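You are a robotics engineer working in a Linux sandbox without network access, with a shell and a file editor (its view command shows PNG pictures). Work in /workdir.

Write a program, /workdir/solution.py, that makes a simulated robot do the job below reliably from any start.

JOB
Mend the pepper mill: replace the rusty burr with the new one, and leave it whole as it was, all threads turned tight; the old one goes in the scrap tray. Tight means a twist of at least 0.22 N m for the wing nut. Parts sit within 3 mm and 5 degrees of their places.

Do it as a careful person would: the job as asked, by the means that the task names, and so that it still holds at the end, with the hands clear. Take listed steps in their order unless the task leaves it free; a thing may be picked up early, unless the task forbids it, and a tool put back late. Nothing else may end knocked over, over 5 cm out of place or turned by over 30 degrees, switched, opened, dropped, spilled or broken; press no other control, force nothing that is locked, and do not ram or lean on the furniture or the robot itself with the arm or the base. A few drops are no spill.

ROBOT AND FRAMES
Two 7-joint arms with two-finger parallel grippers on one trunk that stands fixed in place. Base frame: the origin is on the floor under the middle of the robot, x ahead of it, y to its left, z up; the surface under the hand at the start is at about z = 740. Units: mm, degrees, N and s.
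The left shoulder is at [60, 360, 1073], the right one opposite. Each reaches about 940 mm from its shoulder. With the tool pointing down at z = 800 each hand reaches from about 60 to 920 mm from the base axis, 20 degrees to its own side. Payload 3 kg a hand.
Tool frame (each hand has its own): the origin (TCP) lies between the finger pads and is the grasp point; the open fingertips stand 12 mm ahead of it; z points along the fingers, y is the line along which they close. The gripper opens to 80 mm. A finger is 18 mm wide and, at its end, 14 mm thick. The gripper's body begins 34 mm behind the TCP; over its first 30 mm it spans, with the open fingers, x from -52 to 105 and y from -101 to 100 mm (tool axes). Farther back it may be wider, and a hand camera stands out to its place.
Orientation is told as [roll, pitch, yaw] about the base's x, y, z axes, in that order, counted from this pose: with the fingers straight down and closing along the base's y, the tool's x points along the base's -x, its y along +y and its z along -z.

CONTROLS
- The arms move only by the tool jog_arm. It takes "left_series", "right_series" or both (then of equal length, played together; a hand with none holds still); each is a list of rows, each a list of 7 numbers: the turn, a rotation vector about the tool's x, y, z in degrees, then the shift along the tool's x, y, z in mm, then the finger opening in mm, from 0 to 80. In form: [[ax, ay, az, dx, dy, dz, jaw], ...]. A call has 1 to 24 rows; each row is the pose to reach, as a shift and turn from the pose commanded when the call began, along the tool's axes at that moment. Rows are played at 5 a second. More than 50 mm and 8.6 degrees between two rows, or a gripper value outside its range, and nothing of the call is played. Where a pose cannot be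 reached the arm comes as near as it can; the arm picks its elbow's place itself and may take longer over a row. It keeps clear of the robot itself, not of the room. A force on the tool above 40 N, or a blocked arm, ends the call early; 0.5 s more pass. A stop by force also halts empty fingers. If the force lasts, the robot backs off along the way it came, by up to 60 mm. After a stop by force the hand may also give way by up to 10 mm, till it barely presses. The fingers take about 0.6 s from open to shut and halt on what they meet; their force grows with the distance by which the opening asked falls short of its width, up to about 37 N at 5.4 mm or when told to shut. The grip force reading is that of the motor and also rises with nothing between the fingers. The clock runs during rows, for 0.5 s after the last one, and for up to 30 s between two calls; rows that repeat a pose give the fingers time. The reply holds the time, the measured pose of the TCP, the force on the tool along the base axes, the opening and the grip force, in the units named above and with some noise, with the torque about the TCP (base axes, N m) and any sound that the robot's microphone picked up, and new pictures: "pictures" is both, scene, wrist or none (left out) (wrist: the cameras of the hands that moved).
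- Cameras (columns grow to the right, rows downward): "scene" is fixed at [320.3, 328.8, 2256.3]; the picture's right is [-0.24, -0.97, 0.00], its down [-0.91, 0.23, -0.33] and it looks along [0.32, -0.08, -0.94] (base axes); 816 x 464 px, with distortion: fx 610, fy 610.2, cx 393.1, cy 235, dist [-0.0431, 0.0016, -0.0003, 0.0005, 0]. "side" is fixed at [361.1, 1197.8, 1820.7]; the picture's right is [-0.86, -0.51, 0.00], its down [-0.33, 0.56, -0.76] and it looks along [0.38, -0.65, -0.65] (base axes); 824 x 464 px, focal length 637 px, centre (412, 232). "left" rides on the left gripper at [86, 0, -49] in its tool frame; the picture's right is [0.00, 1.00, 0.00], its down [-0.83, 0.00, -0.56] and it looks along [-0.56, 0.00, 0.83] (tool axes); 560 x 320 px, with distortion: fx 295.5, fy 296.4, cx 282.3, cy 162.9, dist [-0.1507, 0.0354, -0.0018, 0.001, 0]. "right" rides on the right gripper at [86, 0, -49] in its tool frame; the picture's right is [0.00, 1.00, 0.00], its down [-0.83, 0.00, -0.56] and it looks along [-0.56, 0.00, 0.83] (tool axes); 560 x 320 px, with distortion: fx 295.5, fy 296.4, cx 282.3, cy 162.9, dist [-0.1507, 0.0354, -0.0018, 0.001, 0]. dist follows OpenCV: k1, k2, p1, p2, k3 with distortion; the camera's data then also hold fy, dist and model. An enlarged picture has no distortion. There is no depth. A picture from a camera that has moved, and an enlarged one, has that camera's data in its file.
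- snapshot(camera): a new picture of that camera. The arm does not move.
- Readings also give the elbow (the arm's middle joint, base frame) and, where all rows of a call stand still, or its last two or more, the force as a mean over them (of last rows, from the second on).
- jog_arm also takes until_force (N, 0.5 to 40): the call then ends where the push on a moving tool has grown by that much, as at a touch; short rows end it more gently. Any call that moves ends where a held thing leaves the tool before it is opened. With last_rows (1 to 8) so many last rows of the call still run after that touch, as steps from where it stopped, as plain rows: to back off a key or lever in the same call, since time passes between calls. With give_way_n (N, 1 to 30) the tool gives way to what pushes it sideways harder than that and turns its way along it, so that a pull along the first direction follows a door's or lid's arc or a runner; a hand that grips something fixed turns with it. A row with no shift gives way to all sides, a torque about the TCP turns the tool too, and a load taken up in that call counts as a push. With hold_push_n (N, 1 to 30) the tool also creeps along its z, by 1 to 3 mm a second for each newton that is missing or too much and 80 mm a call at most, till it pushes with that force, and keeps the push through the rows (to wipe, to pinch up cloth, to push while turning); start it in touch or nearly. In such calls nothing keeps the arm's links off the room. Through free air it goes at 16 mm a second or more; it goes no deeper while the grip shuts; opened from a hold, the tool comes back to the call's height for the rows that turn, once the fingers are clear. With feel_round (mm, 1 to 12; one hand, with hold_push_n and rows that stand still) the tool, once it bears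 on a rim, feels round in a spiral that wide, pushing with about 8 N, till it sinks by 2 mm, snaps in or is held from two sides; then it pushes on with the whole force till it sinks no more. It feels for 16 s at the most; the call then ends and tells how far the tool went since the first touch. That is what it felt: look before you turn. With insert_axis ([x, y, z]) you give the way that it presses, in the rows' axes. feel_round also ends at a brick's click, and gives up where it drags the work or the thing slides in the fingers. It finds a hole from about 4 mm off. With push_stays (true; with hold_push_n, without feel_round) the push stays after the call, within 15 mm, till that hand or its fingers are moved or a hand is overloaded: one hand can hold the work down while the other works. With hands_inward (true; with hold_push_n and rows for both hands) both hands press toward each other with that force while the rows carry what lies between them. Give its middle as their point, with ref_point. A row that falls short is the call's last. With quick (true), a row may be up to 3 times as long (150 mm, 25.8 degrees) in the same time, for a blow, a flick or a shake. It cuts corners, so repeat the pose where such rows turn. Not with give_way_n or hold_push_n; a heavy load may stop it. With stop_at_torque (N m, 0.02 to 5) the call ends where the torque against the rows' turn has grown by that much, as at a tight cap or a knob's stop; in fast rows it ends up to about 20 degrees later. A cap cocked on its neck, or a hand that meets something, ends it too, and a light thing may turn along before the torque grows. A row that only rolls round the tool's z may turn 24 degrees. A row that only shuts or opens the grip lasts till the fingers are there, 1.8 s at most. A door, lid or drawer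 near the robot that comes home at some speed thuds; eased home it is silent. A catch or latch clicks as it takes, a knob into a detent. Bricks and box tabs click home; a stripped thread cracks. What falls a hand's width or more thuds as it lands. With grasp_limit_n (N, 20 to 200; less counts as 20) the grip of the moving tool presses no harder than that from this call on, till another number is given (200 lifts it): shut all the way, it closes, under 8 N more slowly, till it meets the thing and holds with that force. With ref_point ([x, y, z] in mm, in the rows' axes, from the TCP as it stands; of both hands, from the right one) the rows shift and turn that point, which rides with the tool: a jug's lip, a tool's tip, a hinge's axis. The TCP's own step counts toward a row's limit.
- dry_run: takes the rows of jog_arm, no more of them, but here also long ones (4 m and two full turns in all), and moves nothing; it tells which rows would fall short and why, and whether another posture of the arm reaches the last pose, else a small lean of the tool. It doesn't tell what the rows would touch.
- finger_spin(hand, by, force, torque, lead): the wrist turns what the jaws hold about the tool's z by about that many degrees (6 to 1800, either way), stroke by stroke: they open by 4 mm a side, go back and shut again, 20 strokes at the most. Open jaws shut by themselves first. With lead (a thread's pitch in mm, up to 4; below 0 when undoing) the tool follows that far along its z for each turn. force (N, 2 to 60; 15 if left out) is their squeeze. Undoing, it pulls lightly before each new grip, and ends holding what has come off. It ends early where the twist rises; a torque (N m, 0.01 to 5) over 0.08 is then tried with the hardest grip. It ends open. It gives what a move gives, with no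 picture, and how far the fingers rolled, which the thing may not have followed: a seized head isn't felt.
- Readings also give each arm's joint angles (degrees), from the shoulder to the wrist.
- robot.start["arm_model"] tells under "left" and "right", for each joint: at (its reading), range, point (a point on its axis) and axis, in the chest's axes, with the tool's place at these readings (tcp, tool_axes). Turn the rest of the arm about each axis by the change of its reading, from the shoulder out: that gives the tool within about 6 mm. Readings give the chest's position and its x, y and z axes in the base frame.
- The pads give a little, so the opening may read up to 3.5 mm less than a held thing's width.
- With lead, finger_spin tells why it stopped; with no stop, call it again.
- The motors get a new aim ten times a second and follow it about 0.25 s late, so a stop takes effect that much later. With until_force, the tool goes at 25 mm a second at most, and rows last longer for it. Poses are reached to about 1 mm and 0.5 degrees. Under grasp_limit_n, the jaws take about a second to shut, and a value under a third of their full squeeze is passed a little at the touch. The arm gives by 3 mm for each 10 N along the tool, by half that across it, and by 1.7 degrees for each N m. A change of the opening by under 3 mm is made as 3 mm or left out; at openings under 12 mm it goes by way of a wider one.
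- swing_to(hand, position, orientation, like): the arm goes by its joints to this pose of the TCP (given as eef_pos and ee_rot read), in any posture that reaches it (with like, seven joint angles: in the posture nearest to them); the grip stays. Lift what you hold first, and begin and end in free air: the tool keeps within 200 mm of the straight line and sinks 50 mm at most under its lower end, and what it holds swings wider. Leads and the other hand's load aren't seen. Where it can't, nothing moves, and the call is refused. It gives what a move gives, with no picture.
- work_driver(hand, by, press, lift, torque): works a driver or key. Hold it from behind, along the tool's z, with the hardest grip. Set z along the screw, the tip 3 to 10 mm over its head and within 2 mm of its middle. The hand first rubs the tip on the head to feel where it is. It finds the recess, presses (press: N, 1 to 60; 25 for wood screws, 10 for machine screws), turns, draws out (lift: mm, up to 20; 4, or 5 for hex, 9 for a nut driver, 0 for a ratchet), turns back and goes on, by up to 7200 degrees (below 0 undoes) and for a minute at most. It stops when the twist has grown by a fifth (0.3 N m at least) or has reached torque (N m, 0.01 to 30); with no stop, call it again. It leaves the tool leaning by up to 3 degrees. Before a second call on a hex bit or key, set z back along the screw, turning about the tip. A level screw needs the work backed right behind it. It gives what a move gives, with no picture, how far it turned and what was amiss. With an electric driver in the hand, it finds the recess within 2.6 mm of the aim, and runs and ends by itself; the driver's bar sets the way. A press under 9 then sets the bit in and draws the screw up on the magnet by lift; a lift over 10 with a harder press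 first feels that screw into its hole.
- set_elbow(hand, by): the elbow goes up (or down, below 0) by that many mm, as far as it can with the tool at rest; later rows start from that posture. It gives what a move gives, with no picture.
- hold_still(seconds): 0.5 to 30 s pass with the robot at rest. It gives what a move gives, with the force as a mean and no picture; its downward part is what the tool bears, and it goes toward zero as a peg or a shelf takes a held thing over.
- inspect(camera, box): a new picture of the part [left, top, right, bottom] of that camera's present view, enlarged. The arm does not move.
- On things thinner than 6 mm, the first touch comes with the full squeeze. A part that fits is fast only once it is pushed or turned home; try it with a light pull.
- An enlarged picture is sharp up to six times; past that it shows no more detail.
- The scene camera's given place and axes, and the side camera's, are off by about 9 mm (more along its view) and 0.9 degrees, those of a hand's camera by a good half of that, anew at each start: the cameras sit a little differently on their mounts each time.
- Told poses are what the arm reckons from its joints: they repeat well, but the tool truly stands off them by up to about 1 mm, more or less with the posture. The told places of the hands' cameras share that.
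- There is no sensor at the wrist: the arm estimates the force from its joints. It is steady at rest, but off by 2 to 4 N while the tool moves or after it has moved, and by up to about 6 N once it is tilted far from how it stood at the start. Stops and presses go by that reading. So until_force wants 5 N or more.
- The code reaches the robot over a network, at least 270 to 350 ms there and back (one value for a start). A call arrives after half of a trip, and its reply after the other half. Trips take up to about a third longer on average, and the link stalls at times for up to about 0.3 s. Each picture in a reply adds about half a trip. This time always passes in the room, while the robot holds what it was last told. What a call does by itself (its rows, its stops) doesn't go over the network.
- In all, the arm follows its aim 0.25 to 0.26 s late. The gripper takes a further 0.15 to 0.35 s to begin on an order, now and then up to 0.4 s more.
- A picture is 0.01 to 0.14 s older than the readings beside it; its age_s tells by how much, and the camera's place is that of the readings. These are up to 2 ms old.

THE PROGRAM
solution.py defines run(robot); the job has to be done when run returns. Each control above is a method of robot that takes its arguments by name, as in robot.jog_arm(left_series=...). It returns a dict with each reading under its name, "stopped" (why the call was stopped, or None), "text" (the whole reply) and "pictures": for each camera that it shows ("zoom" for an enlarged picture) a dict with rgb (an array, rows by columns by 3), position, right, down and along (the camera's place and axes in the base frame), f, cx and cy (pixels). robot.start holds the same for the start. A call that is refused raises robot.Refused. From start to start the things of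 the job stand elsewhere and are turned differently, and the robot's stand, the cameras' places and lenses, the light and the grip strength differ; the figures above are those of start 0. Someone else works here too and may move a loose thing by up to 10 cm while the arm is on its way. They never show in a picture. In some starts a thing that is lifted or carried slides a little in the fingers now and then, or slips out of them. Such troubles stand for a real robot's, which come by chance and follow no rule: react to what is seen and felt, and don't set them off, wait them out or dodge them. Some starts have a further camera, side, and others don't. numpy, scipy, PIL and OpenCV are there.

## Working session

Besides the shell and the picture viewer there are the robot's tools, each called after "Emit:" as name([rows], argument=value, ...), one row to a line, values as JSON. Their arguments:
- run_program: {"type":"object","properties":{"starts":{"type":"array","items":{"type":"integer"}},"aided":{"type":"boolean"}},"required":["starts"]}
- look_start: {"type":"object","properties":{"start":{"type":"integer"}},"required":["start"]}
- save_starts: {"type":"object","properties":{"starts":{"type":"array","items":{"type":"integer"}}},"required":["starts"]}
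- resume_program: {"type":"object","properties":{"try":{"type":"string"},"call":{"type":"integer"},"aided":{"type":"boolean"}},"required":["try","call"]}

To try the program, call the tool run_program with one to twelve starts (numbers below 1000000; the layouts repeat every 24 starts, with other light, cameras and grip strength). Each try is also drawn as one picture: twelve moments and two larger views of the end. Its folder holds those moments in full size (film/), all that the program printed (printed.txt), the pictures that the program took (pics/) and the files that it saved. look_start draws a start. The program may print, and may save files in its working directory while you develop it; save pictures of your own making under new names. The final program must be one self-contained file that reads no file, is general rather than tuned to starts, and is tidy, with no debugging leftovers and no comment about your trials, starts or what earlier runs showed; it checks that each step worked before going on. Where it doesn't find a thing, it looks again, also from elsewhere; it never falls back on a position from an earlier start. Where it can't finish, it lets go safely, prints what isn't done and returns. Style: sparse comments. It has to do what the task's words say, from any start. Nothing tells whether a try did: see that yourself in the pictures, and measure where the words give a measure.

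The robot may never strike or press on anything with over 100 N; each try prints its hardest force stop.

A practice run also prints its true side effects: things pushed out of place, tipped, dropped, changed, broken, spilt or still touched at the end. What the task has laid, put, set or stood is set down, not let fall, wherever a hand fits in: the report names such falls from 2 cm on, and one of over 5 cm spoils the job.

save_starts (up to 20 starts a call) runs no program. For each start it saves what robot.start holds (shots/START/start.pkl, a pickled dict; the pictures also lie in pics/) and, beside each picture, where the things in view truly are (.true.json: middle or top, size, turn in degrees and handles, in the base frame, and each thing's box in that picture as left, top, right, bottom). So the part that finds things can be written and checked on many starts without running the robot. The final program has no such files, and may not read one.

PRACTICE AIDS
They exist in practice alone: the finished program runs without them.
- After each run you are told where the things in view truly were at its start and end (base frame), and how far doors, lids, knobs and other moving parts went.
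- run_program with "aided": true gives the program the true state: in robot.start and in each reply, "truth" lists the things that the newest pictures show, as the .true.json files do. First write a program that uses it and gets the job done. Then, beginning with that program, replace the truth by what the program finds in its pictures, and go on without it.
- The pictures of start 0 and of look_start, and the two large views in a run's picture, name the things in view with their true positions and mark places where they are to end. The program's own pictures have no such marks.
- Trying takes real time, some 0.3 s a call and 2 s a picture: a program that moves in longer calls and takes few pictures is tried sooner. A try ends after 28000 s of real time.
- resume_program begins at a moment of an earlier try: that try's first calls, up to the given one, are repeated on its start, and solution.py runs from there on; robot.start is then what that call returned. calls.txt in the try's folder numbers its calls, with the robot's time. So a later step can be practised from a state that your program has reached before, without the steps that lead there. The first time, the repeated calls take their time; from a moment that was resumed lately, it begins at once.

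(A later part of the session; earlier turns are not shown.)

```bash
cd /workdir; cat dev/src/40_job.py
```

```text
# ---------------------------------------------------------------- the job

LEAD = 1.25 / 360
ON_TABLE = (3, 3, 0, 0, 0, 4)
IN_HAND = (1, 0.3, 4, 1.5, 4, 2)
RINGS = [r * unit(a + 20 * r) for r, n in ((0, 1), (1.3, 6), (2.7, 10), (4.2, 14)) for a in np.arange(n) * 360 / n]


class Part:
    """`grips` are tool poses in the part's frame, the best first; `rise` frees it from the mill."""

    def __init__(self, name, solids, grips, opening, width, period, rise):
        self.name, self.solids, self.grips = name, solids, grips
        self.opening, self.width, self.period, self.rise = opening, width, period, rise
        self.home = self.pose = self.hold = self.arm = None

    @property
    def now(self):
        return self.pose if self.arm is None else self.arm.pose @ self.hold


class Job:
    def __init__(self, robot):
        self.robot = robot
        self.left, self.right = Arm(robot, "left"), Arm(robot, "right")
        self.crank = Part("crank", CRANK, [tool_at((0, 0, 13.5), yaw) for yaw in (180, 0)], 45, 23.7, 360, 30)
        self.nuts = [Part("wing nut", NUT, [tool_at((0, 0, 13.3), 0)], 44, 16.0, 180, 20) for _ in range(2)]
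        self.bridge = Part("bridge", BRIDGE, [tool_at((0, 0, 25), 0)], 45, 23.7, 180, 66)
        self.hopper = Part("hopper", HOPPER, [tool_at((-2, -44, 70), 0, -45)], 18, 4.1, 15, 132)
        self.rusty = Part("rusty burr", burr_solids("rust"), [tool_at((0, 0, 63), 0, -60)], 36, 11.6, 5, 30)
        self.burr = Part("new burr", burr_solids("steel"),
                         [tool_at((0, 0, 104), 0, -25), tool_at((0, 0, 97), 0, -45)], 40, 11.8, 10, 30)
        self.parts = [self.crank, *self.nuts, self.bridge, self.hopper, self.rusty, self.burr]
        self.mill = self.tray = self.block = None
        self.strokes = 0

    def things(self, *without):
        things = [(BASE, self.mill), (TRAY, self.tray), (BLOCK, self.block)]
        things += [(part.solids, part.now) for part in self.parts if part not in without]
        return [(solids, pose) for solids, pose in things if pose is not None]

    def withdraw(self, arm):
        arm.travel(tool_at(arm.shoulder + (320, 140 * arm.sign, 25), 0), height=1050)

    def view_of(self, arm, point, turn, pitch, distance):
        """A picture of a point, the hand turned from the arm's bearing."""
        arm.travel(arm.aimed_at(point, arm.bearing(point) + turn, pitch, distance))
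        return arm.look()

    # ------------------------------------------------------------ finding

    def overviews(self):
        """Pictures of the whole table, first from the fixed cameras and then from the hands."""
        for camera in ("scene", "side"):
            if camera in self.robot.start["pictures"]:
                yield View(self.robot.snapshot(camera=camera)["pictures"][camera], np.eye(4))
        for arm in (self.left, self.right):
            for bearing in (-30, -5, 20):
                yield self.view_of(arm, (arm.shoulder + 720 * unit(bearing * arm.sign)) * (1, 1, 0) + TABLE * UP, 0, 10, 450)
            self.withdraw(arm)

    def survey(self):
        self.withdraw(self.right)
        self.withdraw(self.left)
        seen = []
        for view in self.overviews():
            seen.append(view)
            found = sightings(view, TOP, [frame(TABLE * UP)])
            if found and found[0][0] > 0.4 and self.measure_mill(found[0][1]):
                break
        else:
            raise Trouble("the mill is not to be seen")
        self.tray = self.seek(self.right, TRAY, seen, self.tray_in)
        self.withdraw(self.right)
        self.block = self.seek(self.left, BLOCK, seen, self.block_in)
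        self.burr.pose = raised(self.block, 5)

    def measure_mill(self, rough):
        """Fit the mill and the hand camera's mounting to views from all round."""
        arm = self.left
        view = self.view_of(arm, apply(rough, 145 * UP), 18, 0, 280)
        found = sightings(view, TOP, [frame(TABLE * UP)])
        if not found or found[0][0] < 0.35:
            return False
        arm.tint = view.tint
        pose, _ = fit(TOP, found[0][1], [view], (10, 10, 0, 0, 0, 8), reach=14)
        views = [view] + [self.view_of(arm, apply(pose, 145 * UP), *stand) for stand in
                          ((18, -35, 250), (108, 0, 185), (18, 0, 185), (-72, 0, 185), (-152, 25, 200), (-72, -30, 240))]
        pose, share = fit(TOP, pose, views, (10, 10, 10, 0, 0, 5), reach=10, camera_slack=(5, 5, 5, 0.6, 0.6, 0.6))
        note("mill", pose, share)  #DEV
        if share < 0.45:
            return False
        arm.fix = inverse(view.told) @ view.pose
        self.mill = frame(pose[:3, 3], nearest(yaw_of(pose), arm.bearing(pose[:3, 3]) - 90, 180))
        places = ((0, 171), (-60, 142), (60, 142), (0, 132), (0, 68), (0, 53), (0, 53))
        for part, (x, z) in zip(self.parts, places):
            part.home = self.mill @ frame((x, 0, z))
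            part.pose = None if part is self.burr else part.home
        for part, marks in ((self.crank, CRANK[2:3]), *((nut, NUT) for nut in self.nuts)):
            masks = [colour_mask(view, marks) for view in views[2:6]]
            turns = [part.home @ frame(yaw=yaw) for yaw in range(0, part.period, 5)]
            best = max(turns, key=lambda turn: sum(overlap(view, marks, turn, *mask) for view, mask in zip(views[2:6], masks)))
            pose, share = fit(part.solids, best, views, (0.5, 0.5, 0.5, 1, 3, 5), reach=4, others=self.things(part))
            part.home = part.pose = frame(part.home[:3, 3], yaw_of(pose))
            note("first " + part.name, pose, share)  #DEV
        return True

    def seek(self, arm, solids, seen, confirm):
        """Take a closer look at whatever may be a thing, till it is confirmed."""
        for view in chain(seen, self.overviews()):
            tried = []
            for score, pose in sightings(view, solids, [frame(TABLE * UP)], self.things()):
                place = pose[:3, 3]
                if score > 0.3 and apart(place, arm.shoulder) < 930 and all(apart(place, old) > 40 for old in tried):
                    tried.append(place)
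                    pose = confirm(self.view_of(arm, place, 0, 0, 340))
                    if pose is not None:
                        return pose
        raise Trouble("the scrap tray or the new burr is not to be seen")

    def tray_in(self, view):
        known = [thing for thing in self.things() if thing[0] is not TRAY]
        for score, pose in sightings(view, TRAY, [frame(TABLE * UP)], known)[:3]:
            pose, share = fit(TRAY, pose, [view], (8, 8, 0, 0, 0, 8), reach=12, others=known)
            note("tray", pose, share, score)  #DEV
            if score > 0.5 and share > 0.35:
                return pose
        return None

    def block_in(self, view):
        """The block in which the new burr stands."""
        known = [thing for thing in self.things(self.burr) if thing[0] is not BLOCK]
        for score, pose in sightings(view, BLOCK, [frame(TABLE * UP)], known)[:6]:
            pose, share = fit(STOCK, pose, [view], (8, 8, 0, 0, 0, 10), reach=10, others=known)
            ring = view.project(apply(pose, [13 * unit(a) + 21 * UP for a in range(0, 360, 30)]))
            wood = likeness(view.sample(ring[None]), view.table)["wood"].mean()
            note("block", pose, share, score, wood)  #DEV
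            if score > 0.3 and share > 0.45 and wood < 0.4:
                return pose
        return None

    def sighted(self, part, view):
        """Bring a resting part's pose up to date from a picture, if it is about where it was."""
        known = self.things(part)
        if part is self.burr:
            known = [thing for thing in known if thing[0] is not BLOCK]
            pose, share = fit(STOCK, self.block, [view], ON_TABLE, reach=5, others=known)
            note("sighted block", pose, share)  #DEV
            if share > 0.45:
                self.block, part.pose = pose, raised(pose, 5)
            return share > 0.45
        slack = ON_TABLE[:5] + (ON_TABLE[5] * (part.period >= 180),)
        pose, share = fit(part.solids, part.pose, [view], slack, reach=4, others=known)
        note("sighted " + part.name, pose, share, part.pose)  #DEV
        if share > 0.4:
            part.pose = pose
        return share > 0.4

    def search(self, part):
        """Look for a part that is not where it was."""
        arm, last = self.left, part.pose[:3, 3] * (1, 1, 0) + TABLE * UP
        for turn, distance in ((0, 380), (-70, 380), (60, 450)):
            view = self.view_of(arm, last, turn, 5, distance)
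            if part is self.burr:
                block = self.block_in(view)
                if block is not None:
                    self.block, part.pose = block, raised(block, 5)
                    return
                continue
            known = self.things(part)
            for score, pose in sightings(view, part.solids, [frame(self.mill[2, 3] * UP)], known)[:4]:
                pose, share = fit(part.solids, pose, [view], (6, 6, 0, 0, 0, 10), reach=8, others=known)
                note("search " + part.name, pose, share, score)  #DEV
                if score > 0.3 and share > 0.45:
                    part.pose = frame(pose[:3, 3], nearest(yaw_of(pose), yaw_of(part.pose), part.period))
                    return
        raise Trouble(f"the {part.name} is not to be found")

    # ------------------------------------------------------------ handling

    def best_grip(self, arm, part, pose, grips):
        """Of the part's like poses and the grips, the handiest pair that leaves the hand room."""
        handy = arm.bearing(pose[:3, 3]) + 10 - yaw_of(pose) if part in (self.rusty, self.burr, *self.nuts) else 0
        turns = sorted(np.arange(0, 360, part.period), key=lambda turn: abs(nearest(turn - handy, 0)))
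        points, known = hand_points(part.opening), self.things(part)
        enough, best = 12 if part in (self.rusty, self.burr) else 0, None
        for grip in grips:
            for turn in turns:
                tool = pose @ frame(yaw=turn) @ grip
                if arm.reaches(tool) and arm.reaches(raised(tool, 25)):
                    room = min(clearance(apply(tool, points), known), enough)
                    if best is None or room > best[0]:
                        best = room, frame(yaw=turn), grip
                    if room == enough:
                        return best[1:]
        if best is None:
            raise Trouble(f"the {part.name} is out of reach")
        return best[1:]

    def take(self, arm, part):
        for _ in range(6):
            turn, grip = self.best_grip(arm, part, part.pose, part.grips)
            if part in self.nuts and part.pose[2, 3] > part.home[2, 3] - 3:
                grip = raised(grip, 2.7)
            grasp = part.pose @ turn @ grip
            arm.travel(arm.drawn_in(raised(grasp, 25) @ frame(-35 * UP)), part.opening)
            if part is not self.rusty:
                before = part.pose
                if not self.sighted(part, arm.look()):
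                    self.search(part)
                    continue
                change = part.pose @ inverse(before)
                if apart(part.pose[:3, 3], before[:3, 3]) > 4 or abs(yaw_of(change)) > 5:
                    continue
                grasp = part.pose @ turn @ grip
            arm.go(raised(grasp, 25))
            if arm.lower(grasp, force=9) < 2:
                arm.settle(grasp)
                if arm.clasp(part.width - 1.8, part.width + 1.8):
                    part.arm, part.hold = arm, inverse(grip)
                    note("clasp " + part.name, arm.gap, arm.pose, grasp)  #DEV
                    return
            note("missed " + part.name, arm.gap, arm.pose, grasp)  #DEV
            arm.set_jaw(part.opening)
            arm.go(raised(grasp, 25), pace=10)
        raise Trouble(f"the {part.name} cannot be gripped")

    def check_hold(self, arm, part):
        """See how the part sits in the fingers."""
        view = arm.look()
        solids, slack = (part.solids[1:2], (0.2, 0.2, 4, 0, 0, 0)) if part is self.burr else (part.solids, IN_HAND)
        pivot = frame(arm.at, yaw_of(arm.pose))
        pose, share = fit(solids, part.now, [view], slack, reach=7, pivot=pivot)
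        note("hold " + part.name, inverse(arm.pose) @ pose, share, inverse(pivot) @ pose, inverse(pivot) @ part.now)  #DEV
        if share > 0.35:
            part.hold = inverse(arm.pose) @ pose

    def carry(self, arm, part, pose, above):
        """Bring the held part over a pose. Returns the tool's pose for putting it there."""
        goal = pose @ inverse(part.hold)
        hang = goal[2, 3] - pose[2, 3]
        arm.travel(raised(goal, above), height=self.mill[2, 3] + 205 + hang - 25 * (part is self.burr))
        return goal

    def release(self, arm, part):
        part.pose, part.arm = part.now, None
        arm.set_jaw(part.opening)
        arm.shift(25 * UP, pace=8)
        arm.go(arm.drawn_in(arm.pose @ frame(-35 * UP)))

    def free_place(self, part, wish, turn):
        """A pose on bare table near the wished spot, with room for the hand at a turn from its bearing."""
        arm, known = self.left, self.things(part)
        corners = np.concatenate([solid.points for solid in part.solids])
        low, high = corners.min(axis=0) - 25, corners.max(axis=0) + 25
        ground = lattice((low[0], high[0]), (low[1], high[1]), (0, 0), 6)
        for side, distance in ((0, 430), (-60, 480)):
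            view = self.view_of(arm, wish, side, 15, distance)
            bare = likeness(cv2.medianBlur(view.rgb, 5), view.table)["table"] > 0.4
            for spot in sorted(wish + lattice((-200, 200), (-200, 200), (0, 0), 20), key=lambda spot: apart(spot, wish)):
                pose = frame(spot, arm.bearing(spot) + turn + yaw_of(inverse(part.grips[0] @ tool_at((0, 0, 0), 0))))
                pixels = view.project(apply(pose, ground))
                if not (430 < apart(spot, arm.shoulder) < 740 and view.shows(pixels).all()):
                    continue
                columns, rows = pixels.astype(int).T
                if (bare[rows, columns].mean() > 0.97 and clearance(apply(raised(pose, 5), ground), known) > 15
                        and clearance(apply(pose @ part.grips[0], hand_points(part.opening)), known) > 20):
                    note("place for " + part.name, pose)  #DEV
                    return pose
        raise Trouble(f"there is no room for the {part.name}")

    def set_down(self, arm, part, pose):
        self.carry(arm, part, pose, 40)
        self.check_hold(arm, part)
        goal = pose @ inverse(part.hold)
        arm.go(raised(goal, 12))
        height = arm.lower(raised(goal, -5))
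        note("set down " + part.name, height - 5)  #DEV
        self.release(arm, part)
        part.pose = frame((*part.pose[:2, 3], pose[2, 3]), yaw_of(part.pose))

    def handle(self, arm, part, deliver):
        """Take a part and deliver it, taking it up again wherever it slips away."""
        for _ in range(6):
            try:
                self.take(arm, part)
                return deliver(part)
            except Slipped:
                part.pose, part.arm = part.now, None
                note("SLIPPED " + part.name, part.pose)  #DEV
                self.robot.snapshot(camera="scene")  #DEV
                arm.set_jaw(part.opening)
                self.search(part)
        raise Trouble(f"the {part.name} keeps slipping away")

    def take_off(self, part, beside, turn):
        arm, place = self.left, self.free_place(part, self.mill[:3, 3] + (*beside, 0), turn)

        def park(part):
            mounted = apart(part.pose[:3, 3], part.home[:3, 3]) < 5
            if mounted and part in self.nuts:
                self.unscrew(part)
            arm.shift((part.rise if mounted else 25) * UP, pace=8)
            self.set_down(arm, part, place)

        self.handle(arm, part, park)

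    def insert(self, arm, part, home, slack):
        """Lower the held part into place, trying round about wherever it bears too early."""
        centre, level, tries = home, np.inf, 0
        while tries < len(RINGS):
            aim = frame(RINGS[tries]) @ centre
            goal = aim @ inverse(part.hold)
            if tries:
                arm.shift(3 * UP)
            arm.settle(raised(goal, level + 3 if tries else part.rise))
            height = arm.lower(raised(goal, -4)) - 4
            if height > slack and height < level - 4:
                self.check_hold(arm, part)
                height = part.now[2, 3] - home[2, 3]
            note("insert " + part.name, height, RINGS[tries])  #DEV
            if height < slack:
                return True
            if height < level - 4:
                centre, level, tries = aim, height, 0
            tries += 1
        return False

    def put_on(self, part):
        self.handle(self.left, part, self.mount)

    def mount(self, part):
        arm = self.left
        arm.shift(25 * UP, pace=8)
        if part in self.nuts:
            home = frame(part.home[:3, 3], arm.bearing(part.home[:3, 3]) + 100)
        else:
            home = part.home @ self.best_grip(arm, part, part.home, [inverse(part.hold)])[0]
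        self.carry(arm, part, home, part.rise + 3)
        self.check_hold(arm, part)
        if not self.insert(arm, part, home, 10.5 if part in self.nuts else 3.5):
            raise Trouble(f"the {part.name} does not go into its place")
        if part in self.nuts:
            arm.set_jaw(part.opening)
            self.screw(part)
        self.release(arm, part)
        part.pose = home = part.home if part in self.nuts else home
        pose, share = fit(part.solids, home, [arm.look()], (0.5, 0.5, 4, 2, 2, 3), reach=5, others=self.things(part))
        note("seated " + part.name, pose, share, inverse(home) @ pose)  #DEV

    # ------------------------------------------------------------ threads

    def wind_back(self, nut, turn, rise=0.0):
        """Let go of the nut and turn the hand half round."""
        self.left.width = None
        self.left.play([[0, 0, 0, 0, 0, -rise, 0], [0, 0, 0, 0, 0, -rise, nut.opening]]
                       + [[0, 0, -turn * k / 8, 0, 0, -rise, nut.opening] for k in range(1, 9)])

    def stroke(self, turn, after=(), **options):
        """Grip the nut and turn it along its thread."""
        arm = self.left
        rows = [[0, 0, -turn * k / 8, 0, 0, -LEAD * turn * k / 8, 0] for k in range(9)]
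        stopped = arm.play(rows + [np.add(rows[-1], (0, 0, 0, 0, 0, -rise, 0)) for rise in after], **options)
        if not 11 < arm.gap < 24:
            raise Slipped("the wing nut is not in the fingers")
        return stopped

    def unscrew(self, nut):
        arm = self.left
        turn = np.clip(arm.bearing(arm.at) + 100 - arm.angles(arm.pose)[2], 0, 188)
        for stroke in range(24):
            level = arm.at[2] + LEAD * turn
            self.stroke(turn, after=(4.5, 4.5))
            note("undo", stroke, arm.at[2] - level, arm.at, arm.gap)  #DEV
            if arm.at[2] - level > 2.8:
                arm.width, self.strokes = arm.gap, stroke
                return
            turn = 180
            sink = 0.6 * (stroke < 4)
            self.wind_back(nut, -turn, -4.5 - sink)
            nut.hold = frame(-sink * UP) @ nut.hold
        raise Trouble("the wing nut does not come off")

    def screw(self, nut):
        arm = self.left
        start = arm.angles(arm.pose)[2]
        arm.settle(tool_at(nut.home[:3, 3] + 23 * UP, start))
        arm.set_jaw(0)
        arm.shift(-UP)
        for stroke in range(24):
            if stroke < self.strokes - 2:
                stopped = self.stroke(-180, stop_at_torque=0.7)
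            else:
                arm.set_jaw(0)
                stopped = None
                while not stopped and arm.angles(arm.pose)[2] > start - 175:
                    turn = max(start - 180 - arm.angles(arm.pose)[2], -92)
                    stopped = arm.shift(LEAD * turn * UP, turn, spin=4, stop_at_torque=0.5)
            note("do", stroke, arm.at, arm.angles(arm.pose), arm.gap, arm.read("wrist_torque"), stopped)  #DEV
            if stopped and self.tight(nut):
                nut.home = frame(nut.home[:3, 3], yaw_of(arm.pose) + 180)
                return
            if arm.angles(arm.pose)[2] < start - 170:
                self.wind_back(nut, 180)
        raise Trouble("the wing nut does not get tight")

    def tight(self, nut):
        """Twist the nut on by small steps, let go and tell whether it resisted."""
        arm = self.left
        for _ in range(8):
            arm.shift((0, 0, 0), -2.5, rest=2)
            twist = arm.read("wrist_torque")[2]
            note("twist", twist, arm.gap, arm.angles(arm.pose))  #DEV
            if twist > 0.95:
                break
        arm.set_jaw(nut.opening)
        note("tight", twist, arm.read("wrist_torque")[2])  #DEV
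        return twist - arm.read("wrist_torque")[2] > 0.65

    def retighten(self, nut):
        arm = self.left
        start = nearest(yaw_of(nut.pose), arm.bearing(nut.home[:3, 3]) + 15, 180)
        arm.travel(tool_at(nut.home[:3, 3] + 45 * UP, start), nut.opening, height=nut.home[2, 3] + 65)
        grasp = tool_at(nut.home[:3, 3] + 16 * UP, start)
        arm.lower(grasp, force=9)
        arm.settle(grasp)
        arm.set_jaw(0)
        for _ in range(5):
            arm.shift((0, 0, 0), -20, spin=4, stop_at_torque=0.5)
            arm.look()  #DEV
            if self.tight(nut):
                break
            arm.set_jaw(0)
        arm.look()  #DEV
        arm.shift(30 * UP, pace=10)

    # ------------------------------------------------------------ steps

    def scrap(self):
        self.withdraw(self.left)
        self.handle(self.right, self.rusty, self.lay_in_tray)
        self.withdraw(self.right)

    def lay_in_tray(self, part):
        arm = self.right
        arm.shift(part.rise * UP, pace=8)
        arm.go(raised(arm.pose, 1000 - arm.at[2]))
        arm.go(tool_at((*(self.tray[:2, 3] - 50 * unit(0)[:2]), 1000), 0, -20))
        for _ in range(4):
            along = nearest(yaw_of(self.tray), 170, 180)
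            goal = tool_at(self.tray[:3, 3] - 5 * unit(along) + 21 * UP, along, 33)
            arm.travel(frame(60 * unit(along)) @ raised(goal, 170), height=930)
            known = [thing for thing in self.things() if thing[0] is not TRAY]
            tray, share = fit(TRAY, self.tray, [arm.look()], (6, 6, 0, 0, 0, 5), reach=10, others=known)
            note("tray again", tray, share)  #DEV
            if share > 0.4:
                break
            arm.go(frame(110 * unit(along - 90)) @ raised(arm.pose, 90))
            tray = self.tray_in(arm.look())
            self.tray = self.tray if tray is None else tray
        else:
            raise Trouble("the scrap tray is not to be found")
        goal = tray @ inverse(self.tray) @ goal
        self.tray = tray
        arm.go(raised(goal, 60))
        arm.go(raised(goal, 25))
        height = arm.lower(raised(goal, -10))
        note("tray touch", height - 10)  #DEV
        self.release(arm, part)
        arm.look()  #DEV
        part.pose = None

    def square_spindle(self):
        """Turn the spindle by its hexagon so that it takes the crank as it pointed before."""
        arm, top = self.left, apply(self.crank.home, 16 * UP)
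        yaw = nearest(yaw_of(self.crank.home) + 30, arm.bearing(top) - 90, 60)
        arm.travel(tool_at(top + 25 * UP, yaw + 16), 30, height=top[2] + 25)
        arm.lower(tool_at(top, yaw + 16), force=9)
        for turn in (-16, 0):
            arm.set_jaw(0)
            note("hex", arm.gap, arm.at)  #DEV
            arm.shift((0, 0, 0), turn)
            note("hex", arm.gap, arm.at)  #DEV
            arm.set_jaw(30)
        arm.look()  #DEV
        arm.shift(30 * UP, pace=10)

    def steps(self):
        near, far = self.nuts
        return [("find the mill, the tray and the new burr", self.survey),
                ("take off the crank", lambda: self.take_off(self.crank, (-90, 380), -170)),
                ("take off the first wing nut", lambda: self.take_off(near, (-180, 330), 70)),
                ("take off the second wing nut", lambda: self.take_off(far, (-160, 245), 70)),
                ("take off the bridge", lambda: self.take_off(self.bridge, (-40, 220), -85)),
                ("take off the hopper", lambda: self.take_off(self.hopper, (-170, 120), -80)),
                ("lay the rusty burr in the tray", self.scrap),
                ("put in the new burr", lambda: self.put_on(self.burr)),
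                ("put on the hopper", lambda: self.put_on(self.hopper)),
                ("put on the bridge", lambda: self.put_on(self.bridge)),
                ("screw on the first wing nut", lambda: self.put_on(far)),
                ("screw on the second wing nut", lambda: self.put_on(near)),
                ("tighten the first wing nut again", lambda: self.retighten(far)),
                ("tighten the second wing nut again", lambda: self.retighten(near)),
                ("square the spindle", self.square_spindle),
                ("put on the crank", lambda: self.put_on(self.crank))]


def run(robot):
    robot = Logged(robot)  #DEV
    job = Job(robot)
    steps = job.steps()
    steps = steps[resume(job):]  #DEV
    try:
        while steps:
            checkpoint(job, len(job.steps()) - len(steps), steps[0][0])  #DEV
            steps[0][1]()
            steps.pop(0)
    except (Trouble, robot.Refused) as trouble:
        print(f"Stopped: {trouble}. Not done: {'; '.join(name for name, _ in steps)}.")
        job.left.look(), robot.snapshot(camera="scene")  #DEV
        return  #DEV
    job.withdraw(job.left)
    job.withdraw(job.right)
    robot.snapshot(camera="scene")  #DEV
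```

```bash
cd /workdir; cat dev/devlog.py dev/over.py dev/build.py; ls runs/028_start1 runs/028_start1/pics | head -60
```

```text
# ---------------------------------------------------------------- DEV ONLY
import pickle, json, os
np.set_printoptions(precision=1, suppress=True, linewidth=220)
LOG = {"n": 0, "t": 0.0, "file": None, "truth": {}}


def _fmt(x):
    if isinstance(x, np.ndarray) and x.shape == (4, 4):
        flipped = x[2, 2] < 0
        r = Rotation.from_matrix(x[:3, :3] @ (DOWN if flipped else np.eye(3))).as_euler("xyz", degrees=True)
        return "%s[%.1f %.1f %.1f | %.1f %.1f %.1f]" % ("T" if flipped else "", *x[:3, 3], *r)
    if isinstance(x, (float, np.floating)):
        return "%.2f" % x
    return str(x)


def note(tag, *values):
    if LOG["file"] is None:
        LOG["file"] = open("log.txt", "w")
    LOG["file"].write("%4d %6.1f %s %s\n" % (LOG["n"], LOG["t"], tag, " ".join(_fmt(v) for v in values)))
    LOG["file"].flush()
    with open("notes.pkl", "ab") as f:
        pickle.dump((LOG["n"], tag, values), f)


class Logged:
    def __init__(self, robot):
        self._r = robot
        self.start, self.Refused = robot.start, robot.Refused

    def __getattr__(self, name):
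        def call(**kw):
            out = getattr(self._r, name)(**kw)
            LOG["n"] += 1
            LOG["t"] = out.get("time_s", LOG["t"])
            with open("trace.txt", "a") as f:
                side = "right" if "right_series" in kw or kw.get("camera") == "right" or kw.get("hand") == "right" else "left"
                f.write("%d %.1f %s %s %s %s F%s T%s gap %s %s\n" % (LOG["n"], LOG["t"], name, side[0], out.get(side + "_eef_pos"), out.get(side + "_ee_rot"),
                        out.get(side + "_contact_force"), out.get(side + "_wrist_torque"), out.get(side + "_finger_gap"), (out.get("stopped") or "")[:110]))
            s = out.get("stopped")
            if s and "as was asked" not in s and "amount asked" not in s:
                note("STOP", s)
            tail = out.get("text", "").split("chest axes")[-1][50:].strip()
            if any(w in tail for w in ("sound", "thud", "crack", "click")):
                note("SOUND", tail[:200])
            if out.get("pictures"):
                open("picorder.txt", "a").write("%d\n" % LOG["n"] * len(out["pictures"]))
                for t in out.get("truth", []):
                    key = t["name"]
                    if "top" in t or key == "leaflet":
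                        continue
                    line = (tuple(t.get("centre", t.get("top"))), t.get("yaw"), t.get("tilt"), tuple(t.get("foot_top_z", ())))
                    if line not in LOG["truth"].setdefault(key, []):
                        LOG["truth"][key] = LOG["truth"][key][-(2 if key in ("wing nut", "spindle block") else 0) or len(LOG["truth"][key]):] + [line]
                        note("      truth", key, *line)
            return out
        return call


def checkpoint(job, index, name):
    note("=====", index, name)
    state = {k: v for k, v in vars(job).items() if k in ("mill", "tray", "block", "strokes", "table")}
    parts = [{k: v for k, v in vars(p).items() if k in ("home", "pose", "hold")} for p in job.parts]
    arms = [{k: v for k, v in vars(a).items() if k in ("fix", "tint", "jaw", "width", "easy_joints", "shoulder")} for a in (job.left, job.right)]
    pickle.dump((index, LOG["n"], state, parts, arms), open("state%02d.pkl" % index, "wb"))


def resume(job):
    if RESUME is None:
        return 0
    index, LOG["n"], state, parts, arms = pickle.loads(bytes.fromhex(RESUME))
    vars(job).update(state)
    for p, d in zip(job.parts, parts):
        vars(p).update(d)
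    for a, d in zip((job.left, job.right), arms):
        vars(a).update(d)
    return index
"""over.py RUN [pattern|numbers...] -> /tmp/m1.png with model outlines"""
import sys,glob,pickle,re; sys.path.insert(0,'/workdir/dev')
from viz import *; S=lib()
def notes(run):
    out=[]
    with open(run+'/notes.pkl','rb') as f:
        while True:
            try: out.append(pickle.load(f))
            except EOFError: return out
def trace(run):
    T={}
    for l in open(run+'/trace.txt'):
        m=re.match(r'(\d+) \S+ \S+ (\w) (\[.*?\]) (\[.*?\]) .* gap (\S+)',l)
        if m: T[int(m[1])]=(eval(m[3]),eval(m[4]),float(m[5]))
    return T
SOL={'crank':S.CRANK,'nut':S.NUT,'bridge':S.BRIDGE,'hopper':S.HOPPER,'rusty':S.burr_solids('rust'),'new burr':S.burr_solids('steel'),'block':S.STOCK,'tray':S.TRAY}
def pics(run):
    ns=[int(x) for x in open(run+'/picorder.txt').read().split()]
    fs=sorted(glob.glob(run+'/pics/*.png'),key=lambda f:int(f.split('/')[-1].split('_')[0]))
    return dict(zip(ns,fs[-len(ns):]))
def getview(run,n):
    st=pickle.load(open(sorted(glob.glob(run+'/state*.pkl'))[-1],'rb'))
    f=pics(run)[n]
    side=f.split('_')[-1][:-4]
    if side not in('left','right'): return S.View(load(f),np.eye(4)),None
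    a=st[4][side=='right']; v=S.View(load(f),a['fix'],a['tint'])
    p,r,g=trace(run)[n]; tool=S.tool_at(p,r[2],r[1],r[0]); v.fingers=[(S.fingers(g),tool)]
    return v,tool
if __name__=='__main__':
    run=glob.glob('/workdir/runs/'+sys.argv[1]+'*')[0]; ims=[]; N=notes(run)
    want=[int(a) for a in sys.argv[2:] if a.isdigit()] or sorted({n for n,t,v in N if re.search(sys.argv[2],t) and n in pics(run)})
    for n in want:
        v,tool=getview(run,n); items=[]
        for k,t,vals in N:
            sol=[SOL[x] for x in SOL if x in t]
            if k==n and sol and 'truth' not in t and not t.startswith(('home','place')) and vals and getattr(vals[0],'shape',0)==(4,4):
                items.append((sol[0],tool@vals[0] if t.startswith('hold') else vals[0]))
        im=draw(S,v,items,1 if len(want)>4 else 1.5); cv2.putText(im,str(n),(3,14),0,0.5,(255,255,0),1); ims.append(im)
    sheet(ims,'/tmp/m1.png',3 if len(want)>4 else 2)
"""build.py [final | RUN STEP]"""
import sys,glob,pickle,re
src=''.join(open(f).read() for f in sorted(glob.glob('/workdir/dev/src/*.py')))
if sys.argv[1:]==['final']:
    src=''.join(l for l in src.splitlines(True) if '#DEV' not in l)
else:
    state=None
    if len(sys.argv)==3:
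        raw=open(glob.glob('/workdir/runs/%s*/state%02d.pkl'%(sys.argv[1],int(sys.argv[2])))[0],'rb').read()
        print('resume at call',pickle.loads(raw)[1]); state=raw.hex()
    src+=open('/workdir/dev/devlog.py').read()+'\nRESUME=%r\n'%state
compile(src,'solution.py','exec')
open('/workdir/solution.py','w').write(src); print(len(src.splitlines()),'lines')
runs/028_start1:
calls.txt
film
film.png
log.txt
notes.pkl
picorder.txt
pics
printed.txt
solution.py
state00.pkl
trace.txt

runs/028_start1/pics:
000_left.json
000_left.png
000_right.json
000_right.png
000_scene.json
000_scene.png
000_side.json
000_side.png
004_scene.json
004_scene.png
006_left.json
006_left.png
010_left.json
010_left.png
014_left.json
014_left.png
016_left.json
016_left.png
019_left.json
019_left.png
022_left.json
022_left.png
024_left.json
024_left.png
029_right.json
029_right.png
038_left.json
038_left.png
039_scene.json
039_scene.png
```

```bash
cd /workdir; cut -c1-210 runs/028_start4/log.txt | grep -v '^ *[0-9.]* *\(undo\|do\) ' | tail -70
```

```text
 425  974.5 tight 0.54 -0.04
 427  980.7 do 13 [800.1 180.  898.1] [  0.1   0.  -93.2] 16.50 [0.4 0.6 0.8] None
 430  988.0 do 14 [800.  180.1 897.8] [-0.2  0.  70.2] 15.90 [-0.1  0.3  0.4] stopped in row 6 (left hand): the torque grew by the amount asked; the commanded pose is now the measured one
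 431  989.5 twist 0.88 15.90 [-0.2  0.  68.7]
 432  990.9 twist 0.71 16.20 [-0.2  0.  66.1]
 433  992.4 twist 0.88 16.20 [-0.2  0.  63.9]
 434  993.8 twist 0.82 16.50 [-0.2  0.  61.4]
 435  995.3 twist 0.75 16.50 [-0.1  0.  59. ]
 436  996.8 twist 0.91 16.50 [-0.1  0.  56.5]
 437  998.2 twist 0.98 16.80 [-0.1  0.  54.1]
 438  999.9 tight 0.98 0.00
 442 1005.0       truth burr (800.0, 120.0, 861.0) -110.00 0 (793.0, 929.0)
 442 1005.0       truth green hopper (801.0, 119.0, 840.0) -92.00 0 (808.0, 872.0)
 442 1005.0       truth red bridge (801.0, 119.0, 883.0) -90.00 0 (871.0, 894.0)
 442 1005.0       truth wing nut (800.0, 180.0, 893.0) 90.00 0 (882.0, 903.0)
 442 1005.0       truth wing nut (800.0, 60.0, 892.0) -145.00 0 (881.0, 903.0)
 442 1005.0 seated wing nut [799.9 180.4 882.3 | -0.2 -0.0 52.5] 0.32 [-0.0 0.1 -0.3 | -0.2 -0.0 -0.0]
 442 1005.0 ===== 12 tighten the first wing nut again
 452 1021.8 twist 1.14 18.30 [ 0.2  0.  -4.7]
 453 1023.4 tight 1.14 0.02
 455 1026.1 ===== 13 tighten the second wing nut again
 462 1038.6       truth wing nut (800.0, 180.0, 893.0) 85.00 0 (882.0, 903.0)
 463 1040.2 twist 1.23 17.70 [-0.2  0.2 47. ]
 464 1041.9 tight 1.23 0.09
 466 1044.5 ===== 14 square the spindle
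 470 1055.4 hex 9.90 [800.2 120.  927.5]
 471 1056.6 hex 9.90 [800.3 120.1 927.4]
 473 1059.8 hex 9.90 [800.3 120.  927.4]
 474 1060.8 hex 9.90 [800.3 120.  927.4]
 476 1063.4       truth burr (800.0, 120.0, 861.0) -126.00 0 (793.0, 929.0)
 477 1065.0 ===== 15 put on the crank
 481 1072.4 sighted crank [710.0 499.5 740.6 | 0.0 0.0 21.9] 0.97 [710.0 500.5 740.6 | 0.0 0.0 21.9]
 484 1078.9 clasp crank 23.80 T[709.9 499.2 754.0 | 0.1 0.1 -158.3] T[710.0 499.5 754.1 | 0.0 0.0 -158.1]
 488 1086.8       truth crank (833.0, 102.0, 960.0) -30.00 0 (943.0, 977.0)
 488 1086.8 hold crank T[0.0 0.0 13.2 | -0.4 0.0 -180.0] 0.89 [-0.0 -0.0 -13.2 | 0.3 0.2 -0.0] [-0.0 -0.0 -13.5 | -0.1 0.2 0.0]
 494 1096.2       truth crank (833.0, 101.0, 944.0) -30.00 0 (927.0, 961.0)
 494 1096.2 hold crank T[0.3 0.1 13.6 | -0.4 0.0 180.0] 0.88 [0.3 -0.2 -13.6 | 0.1 -0.2 0.0] [0.1 -0.1 -13.2 | 0.1 -0.2 -0.0]
 494 1096.2 insert crank 15.91 [0. 0. 0.]
 500 1104.9 insert crank 15.81 [1.2 0.6 0. ]
 505 1111.3 insert crank 17.71 [0.1 1.3 0. ]
 510 1117.8 insert crank 17.71 [-1.1  0.7  0. ]
 516 1125.8 insert crank 17.81 [-1.2 -0.6  0. ]
 522 1133.9 insert crank 15.71 [-0.1 -1.3  0. ]
 528 1142.6 insert crank 15.71 [ 1.1 -0.7  0. ]
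 533 1149.1 insert crank 17.71 [1.6 2.2 0. ]
 538 1155.6 insert crank 17.71 [0.  2.7 0. ]
 544 1163.5 insert crank 17.71 [-1.6  2.2  0. ]
 549 1170.0 insert crank 17.61 [-2.6  0.8  0. ]
 554 1176.4 insert crank 17.81 [-2.6 -0.8  0. ]
 559 1183.1 insert crank 18.01 [-1.6 -2.2  0. ]
 564 1190.0 insert crank 15.81 [-0.  -2.7  0. ]
 569 1196.5 insert crank 17.11 [ 1.6 -2.2  0. ]
 575 1204.5 insert crank 16.71 [ 2.6 -0.8  0. ]
 581 1212.8 insert crank 17.61 [2.6 0.8 0. ]
 587 1220.9 insert crank 17.81 [0.4 4.2 0. ]
 592 1227.3 insert crank 17.91 [-1.4  4.   0. ]
 597 1233.8 insert crank 18.01 [-3.   2.9  0. ]
 602 1240.3 insert crank 18.01 [-4.   1.4  0. ]
 608 1248.6 insert crank 17.71 [-4.2 -0.5  0. ]
 613 1255.1 insert crank 17.71 [-3.5 -2.3  0. ]
 618 1261.7 insert crank 17.71 [-2.2 -3.6  0. ]
 623 1268.3 insert crank 17.71 [-0.4 -4.2  0. ]
 628 1274.7 insert crank 17.71 [ 1.4 -4.   0. ]
 633 1281.1 insert crank 17.41 [ 3.  -2.9  0. ]
 639 1289.3 insert crank 17.31 [ 4.  -1.4  0. ]
 644 1295.9 insert crank 17.71 [4.2 0.5 0. ]
 649 1302.5 insert crank 17.91 [3.5 2.3 0. ]
 654 1308.9 insert crank 17.91 [2.2 3.6 0. ]
 655 1309.9       truth burr (800.0, 119.0, 861.0) -126.00 0 (793.0, 929.0)
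 655 1309.9       truth crank (836.0, 105.0, 944.0) -30.00 3 (925.0, 964.0)
```

```bash
cd /workdir; cut -c1-170 runs/028_start4/log.txt | grep -v ' \(undo\|do\|twist\) ' | head -130
```

```text
   0    0.0 ===== 0 find the mill, the tray and the new burr
   3    5.4       truth burr (662.0, -29.0, 813.0) -118.00 0 (745.0, 881.0)
   3    5.4       truth green hopper (800.0, 120.0, 840.0) -90.00 0 (808.0, 872.0)
   3    5.4       truth red bridge (800.0, 120.0, 883.0) -90.00 0 (872.0, 894.0)
   3    5.4       truth crank (833.0, 101.0, 927.0) -30.00 3 (908.0, 947.0)
   3    5.4       truth wing nut (800.0, 180.0, 892.0) -90.00 0 (882.0, 903.0)
   3    5.4       truth wing nut (800.0, 60.0, 892.0) -90.00 0 (882.0, 903.0)
   3    5.4       truth rusty burr (800.0, 120.0, 861.0) -90.00 0 (793.0, 929.0)
   5   10.7       truth spindle block (662.0, -29.0, 750.0) -118.00 0 (740.0, 760.0)
   5   10.7       truth spindle block (950.0, -60.0, 750.0) -90.00 0 (740.0, 760.0)
   8   15.2       truth scrap tray (820.0, -195.0, 754.0) -90.00 0 (740.0, 768.0)
  19   40.0 mill [800.0 120.4 740.6 | 0.0 0.0 90.0] 0.73
  19   40.0 first crank [799.9 120.5 912.7 | 0.3 2.5 -30.0] 0.85
  19   40.0 first wing nut [800.1 180.4 882.3 | 0.3 -0.6 -90.1] 0.70
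  19   40.0 first wing nut [800.0 60.3 882.4 | -0.3 0.2 -89.2] 0.67
  22   48.8 tray [814.6 -196.5 740.0 | 0.0 0.0 0.1] 0.69 0.79
  27   59.0 block [951.1 -59.8 740.0 | 0.0 0.0 -0.1] 0.94 0.81 0.81
  27   59.0 block [951.1 -59.8 740.0 | 0.0 0.0 89.9] 0.94 0.81 0.81
  27   59.0 block [662.2 -28.9 740.0 | 0.0 0.0 62.0] 0.91 0.59 0.09
  27   59.0 ===== 1 take off the crank
  30   65.0 place for crank [710.0 500.4 740.6 | 0.0 0.0 22.2]
  33   74.0 sighted crank [798.6 120.7 911.6 | 0.0 0.0 -30.8] 0.88 [800.0 120.4 911.6 | 0.0 0.0 -30.0]
  39   83.9 clasp crank 23.80 T[798.7 120.4 925.5 | -0.1 0.0 149.2] T[798.6 120.7 925.1 | 0.0 0.0 149.2]
  43   91.6       truth crank (747.0, 516.0, 796.0) 23.00 3 (776.0, 815.0)
  43   91.6       truth rusty burr (799.0, 120.0, 861.0) -90.00 0 (793.0, 929.0)
  43   91.6 hold crank T[1.6 -0.2 12.3 | -0.5 2.8 178.9] 1.00 [1.5 0.2 -12.3 | 0.6 3.0 1.1] [-0.0 0.0 -13.5 | 0.1 0.2 0.0]
  46   97.2 set down crank 0.57
  49  101.6 ===== 2 take off the first wing nut
  53  111.2       truth crank (745.0, 513.0, 757.0) 22.00 0 (740.0, 774.0)
  53  111.2 place for wing nut [620.0 450.4 740.6 | 0.0 0.0 79.2]
  56  117.2 sighted wing nut [800.3 180.7 882.6 | 0.0 0.0 -89.6] 0.62 [799.9 180.4 882.6 | 0.0 0.0 -90.1]
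  62  127.7 clasp wing nut 15.70 T[800.1 181.1 897.8 | 0.3 0.0 -89.9] T[800.3 180.7 898.6 | 0.0 0.0 -89.6]
  92  221.8       truth wing nut (621.0, 451.0, 791.0) 80.00 0 (781.0, 802.0)
  92  221.8 hold wing nut T[-0.2 0.2 12.2 | -0.3 1.4 0.0] 1.00 [-0.2 -0.2 -12.2 | 0.4 1.4 180.0] [0.0 -0.0 -13.6 | 0.1 0.0 180.0]
  95  227.0 set down wing nut 1.08
  98  231.6 ===== 3 take off the second wing nut
 101  237.9       truth wing nut (621.0, 451.0, 750.0) 81.00 0 (740.0, 761.0)
 101  237.9 place for wing nut [640.0 365.4 740.6 | 0.0 0.0 70.5]
 104  243.9 sighted wing nut [800.1 60.6 882.6 | 0.0 0.0 -89.8] 0.58 [800.0 60.4 882.6 | 0.0 0.0 -89.2]
 110  253.9 clasp wing nut 15.70 T[800.3 60.8 898.5 | 0.2 0.1 -90.0] T[800.1 60.6 898.6 | 0.0 0.0 -89.8]
 140  347.3       truth wing nut (641.0, 366.0, 790.0) 70.00 0 (780.0, 801.0)
 140  347.3 hold wing nut T[-0.0 0.4 13.0 | -0.7 0.4 0.0] 1.00 [-0.1 -0.4 -13.0 | 0.6 0.1 180.0] [-0.1 0.0 -13.6 | -0.1 -0.3 180.0]
 143  352.5 set down wing nut 0.16
 146  357.0 ===== 4 take off the bridge
 149  363.3       truth wing nut (640.0, 365.0, 750.0) 69.00 0 (740.0, 761.0)
 149  363.3 place for bridge [760.0 340.4 740.6 | 0.0 0.0 -86.6]
 152  369.2 sighted bridge [800.1 120.6 872.6 | 0.0 0.0 -90.0] 0.82 [800.0 120.4 872.6 | 0.0 0.0 -90.0]
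 158  379.4 clasp bridge 23.80 T[800.3 120.6 897.4 | 0.1 -0.5 -90.2] T[800.1 120.6 897.6 | 0.0 0.0 -90.0]
 163  388.4       truth red bridge (760.0, 340.0, 792.0) -86.00 1 (780.0, 803.0)
 163  388.4 hold bridge T[-0.2 -0.2 24.0 | 0.3 0.4 -0.2] 0.97 [-0.2 0.3 -24.0 | -0.4 0.4 -179.8] [-0.0 0.0 -25.0 | -0.1 0.0 180.0]
 166  393.7 set down bridge 0.84
 169  398.2 ===== 5 take off the hopper
 172  404.1       truth red bridge (760.0, 340.0, 751.0) -86.00 0 (740.0, 762.0)
 172  404.1 place for hopper [630.0 220.4 740.6 | 0.0 0.0 -93.8]
 175  410.6 sighted hopper [800.2 120.7 808.6 | 0.0 0.0 -90.0] 0.55 [800.0 120.4 808.6 | 0.0 0.0 -90.0]
 181  420.6 clasp hopper 3.80 T[756.0 122.5 879.2 | -0.6 -45.1 -89.6] T[756.2 122.6 878.6 | 0.0 -45.0 -90.0]
 185  429.9       truth green hopper (629.0, 220.0, 810.0) -94.00 2 (777.0, 844.0)
 185  429.9 hold hopper T[49.1 42.0 52.3 | 0.5 43.7 -1.6] 0.74 [-2.0 -42.1 -71.6 | -1.6 -1.1 -178.8] [-1.7 -44.1 -70.0 | 0.1 0.2 -179.9]
 188  435.0 set down hopper 0.14
 191  439.2 ===== 6 lay the rusty burr in the tray
 201  463.0 clasp rusty burr 11.60 T[800.0 120.1 856.7 | -0.1 -59.8 0.2] T[800.0 120.4 856.6 | -0.0 -60.0 0.0]
 207  477.1       truth green hopper (630.0, 219.0, 772.0) -95.00 0 (740.0, 804.0)
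 207  477.1       truth rusty burr (755.0, -197.0, 931.0) 90.00 93 (908.0, 953.0)
 207  477.1 tray again [823.5 -194.9 740.0 | 0.0 0.0 -0.0] 0.94
 211  485.6 tray touch -2.00
 215  491.2       truth rusty burr (823.0, -195.0, 757.0) 90.00 97 (730.0, 784.0)
 218  500.6 ===== 7 put in the new burr
 221  507.2 sighted block [661.4 -28.7 740.0 | 0.0 0.0 61.9] 0.91
 227  517.2 clasp new burr 11.60 T[661.8 -29.0 849.1 | 0.1 -25.2 -18.4] T[661.4 -28.7 849.0 | -0.0 -25.0 -18.1]
 232  525.5       truth burr (800.0, 121.0, 895.0) -110.00 0 (827.0, 963.0)
 232  525.5 hold new burr T[43.7 0.2 93.7 | -0.0 25.0 -0.0] 0.49 [-0.2 -0.3 -103.4 | 0.1 -0.1 -180.0] [-0.2 -0.2 -104.0 | 0.1 -0.1 -180.0]
 237  535.3 insert new burr 0.14 [0. 0. 0.]
 241  540.8       truth burr (800.0, 120.0, 861.0) -110.00 0 (793.0, 929.0)
 241  540.8 seated new burr [800.0 120.2 792.9 | 0.1 0.1 -10.0] 0.21 [0.0 -0.1 -0.7 | 0.1 0.1 -0.1]
 241  540.8 ===== 8 put on the hopper
 245  548.3 sighted hopper [630.0 219.4 740.6 | 0.0 0.0 -93.7] 0.54 [630.1 220.2 740.6 | 0.0 0.0 -93.7]
 251  558.3 clasp hopper 4.10 T[586.2 224.2 810.1 | 0.1 -45.0 -94.0] T[586.2 224.3 810.6 | 0.0 -45.0 -93.7]
 255  566.7       truth green hopper (799.0, 120.0, 975.0) -92.00 2 (942.0, 1009.0)
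 255  566.7 hold hopper T[48.5 41.8 52.1 | 0.9 43.5 -1.3] 0.86 [-2.2 -42.3 -70.8 | -1.4 -1.5 -178.6] [-1.7 -44.5 -69.7 | 0.4 -0.0 -179.6]
 261  580.9 insert hopper 0.12 [0. 0. 0.]
 265  586.4       truth green hopper (801.0, 119.0, 840.0) -92.00 0 (808.0, 872.0)
 265  586.4 seated hopper [800.5 120.6 808.2 | -0.3 0.5 -89.5] 0.80 [-0.2 0.5 -0.4 | -0.3 0.5 0.5]
 265  586.4 ===== 9 put on the bridge
 269  593.3 sighted bridge [760.2 341.2 740.6 | 0.0 0.0 -86.3] 0.98 [760.1 340.7 740.6 | 0.0 0.0 -86.4]
 275  603.5 clasp bridge 23.80 T[759.4 340.8 766.2 | 0.4 0.1 -86.1] T[760.2 341.2 765.6 | 0.0 0.0 -86.3]
 279  610.6       truth red bridge (800.0, 119.0, 952.0) -90.00 0 (940.0, 963.0)
 279  610.6 hold bridge T[-0.2 0.0 25.0 | -0.1 -0.4 0.3] 0.95 [-0.3 -0.0 -25.0 | 0.1 -0.6 179.7] [-0.1 0.0 -25.0 | 0.0 -0.2 180.0]
 284  620.7 insert bridge 0.46 [0. 0. 0.]
 288  626.1       truth red bridge (800.0, 120.0, 883.0) -90.00 0 (872.0, 894.0)
 288  626.1 seated bridge [800.1 120.5 872.9 | -0.4 0.2 -90.1] 0.81 [-0.1 0.2 0.3 | -0.4 0.2 -0.1]
 288  626.1 ===== 10 screw on the first wing nut
 293  636.8 sighted wing nut [640.0 365.9 740.6 | 0.0 0.0 68.9] 0.94 [640.1 365.4 740.6 | 0.0 0.0 70.8]
 299  647.2 clasp wing nut 16.20 T[640.4 365.2 753.6 | 0.2 0.2 68.8] T[640.0 365.9 753.9 | 0.0 0.0 68.9]
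 304  656.6       truth wing nut (800.0, 61.0, 916.0) 78.00 0 (905.0, 927.0)
 304  656.6 hold wing nut T[-0.4 0.3 12.8 | -0.4 -0.8 0.0] 0.89 [-0.4 -0.3 -12.8 | 0.4 -0.9 180.0] [-0.0 0.0 -13.3 | 0.0 -0.1 180.0]
 309  664.5 insert wing nut 7.89 [0. 0. 0.]
 353  802.6 tight 1.32 0.07
 357  807.7       truth burr (800.0, 119.0, 861.0) -110.00 0 (793.0, 929.0)
 357  807.7       truth green hopper (801.0, 119.0, 841.0) -92.00 1 (807.0, 874.0)
 357  807.7       truth red bridge (801.0, 119.0, 883.0) -90.00 1 (871.0, 896.0)
 357  807.7       truth wing nut (621.0, 451.0, 750.0) 81.00 0 (740.0, 761.0)
 357  807.7       truth wing nut (800.0, 60.0, 892.0) -146.00 0 (881.0, 902.0)
 357  807.7 seated wing nut [800.0 60.4 881.2 | -0.0 -0.0 -4.0] 0.31 [-0.0 0.0 -1.4 | -0.0 -0.0 -0.0]
 357  807.7 ===== 11 screw on the second wing nut
 361  815.4 sighted wing nut [620.4 451.7 740.6 | 0.0 0.0 80.5] 0.97 [620.4 450.6 740.6 | 0.0 0.0 79.0]
 365  823.0 clasp wing nut 16.20 T[620.3 451.4 753.7 | 0.1 -0.1 80.7] T[620.4 451.7 753.9 | 0.0 0.0 80.5]
 370  831.9       truth wing nut (800.0, 180.0, 917.0) 87.00 0 (907.0, 928.0)
 370  831.9 hold wing nut T[-0.0 0.2 12.8 | -0.5 -0.1 -0.3] 0.88 [0.0 -0.2 -12.8 | 0.3 0.1 -179.7] [0.0 0.0 -13.3 | -0.2 0.2 180.0]
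 375  839.8 insert wing nut 7.50 [0. 0. 0.]
 414  954.6 tight 0.43 -0.04
 425  974.5 tight 0.54 -0.04
 438  999.9 tight 0.98 0.00
 442 1005.0       truth burr (800.0, 120.0, 861.0) -110.00 0 (793.0, 929.0)
 442 1005.0       truth green hopper (801.0, 119.0, 840.0) -92.00 0 (808.0, 872.0)
 442 1005.0       truth red bridge (801.0, 119.0, 883.0) -90.00 0 (871.0, 894.0)
 442 1005.0       truth wing nut (800.0, 180.0, 893.0) 90.00 0 (882.0, 903.0)
 442 1005.0       truth wing nut (800.0, 60.0, 892.0) -145.00 0 (881.0, 903.0)
 442 1005.0 seated wing nut [799.9 180.4 882.3 | -0.2 -0.0 52.5] 0.32 [-0.0 0.1 -0.3 | -0.2 -0.0 -0.0]
 442 1005.0 ===== 12 tighten the first wing nut again
 453 1023.4 tight 1.14 0.02
 455 1026.1 ===== 13 tighten the second wing nut again
 462 1038.6       truth wing nut (800.0, 180.0, 893.0) 85.00 0 (882.0, 903.0)
 464 1041.9 tight 1.23 0.09
 466 1044.5 ===== 14 square the spindle
 470 1055.4 hex 9.90 [800.2 120.  927.5]
 471 1056.6 hex 9.90 [800.3 120.1 927.4]
 473 1059.8 hex 9.90 [800.3 120.  927.4]
 474 1060.8 hex 9.90 [800.3 120.  927.4]
 476 1063.4       truth burr (800.0, 120.0, 861.0) -126.00 0 (793.0, 929.0)
 477 1065.0 ===== 15 put on the crank
```

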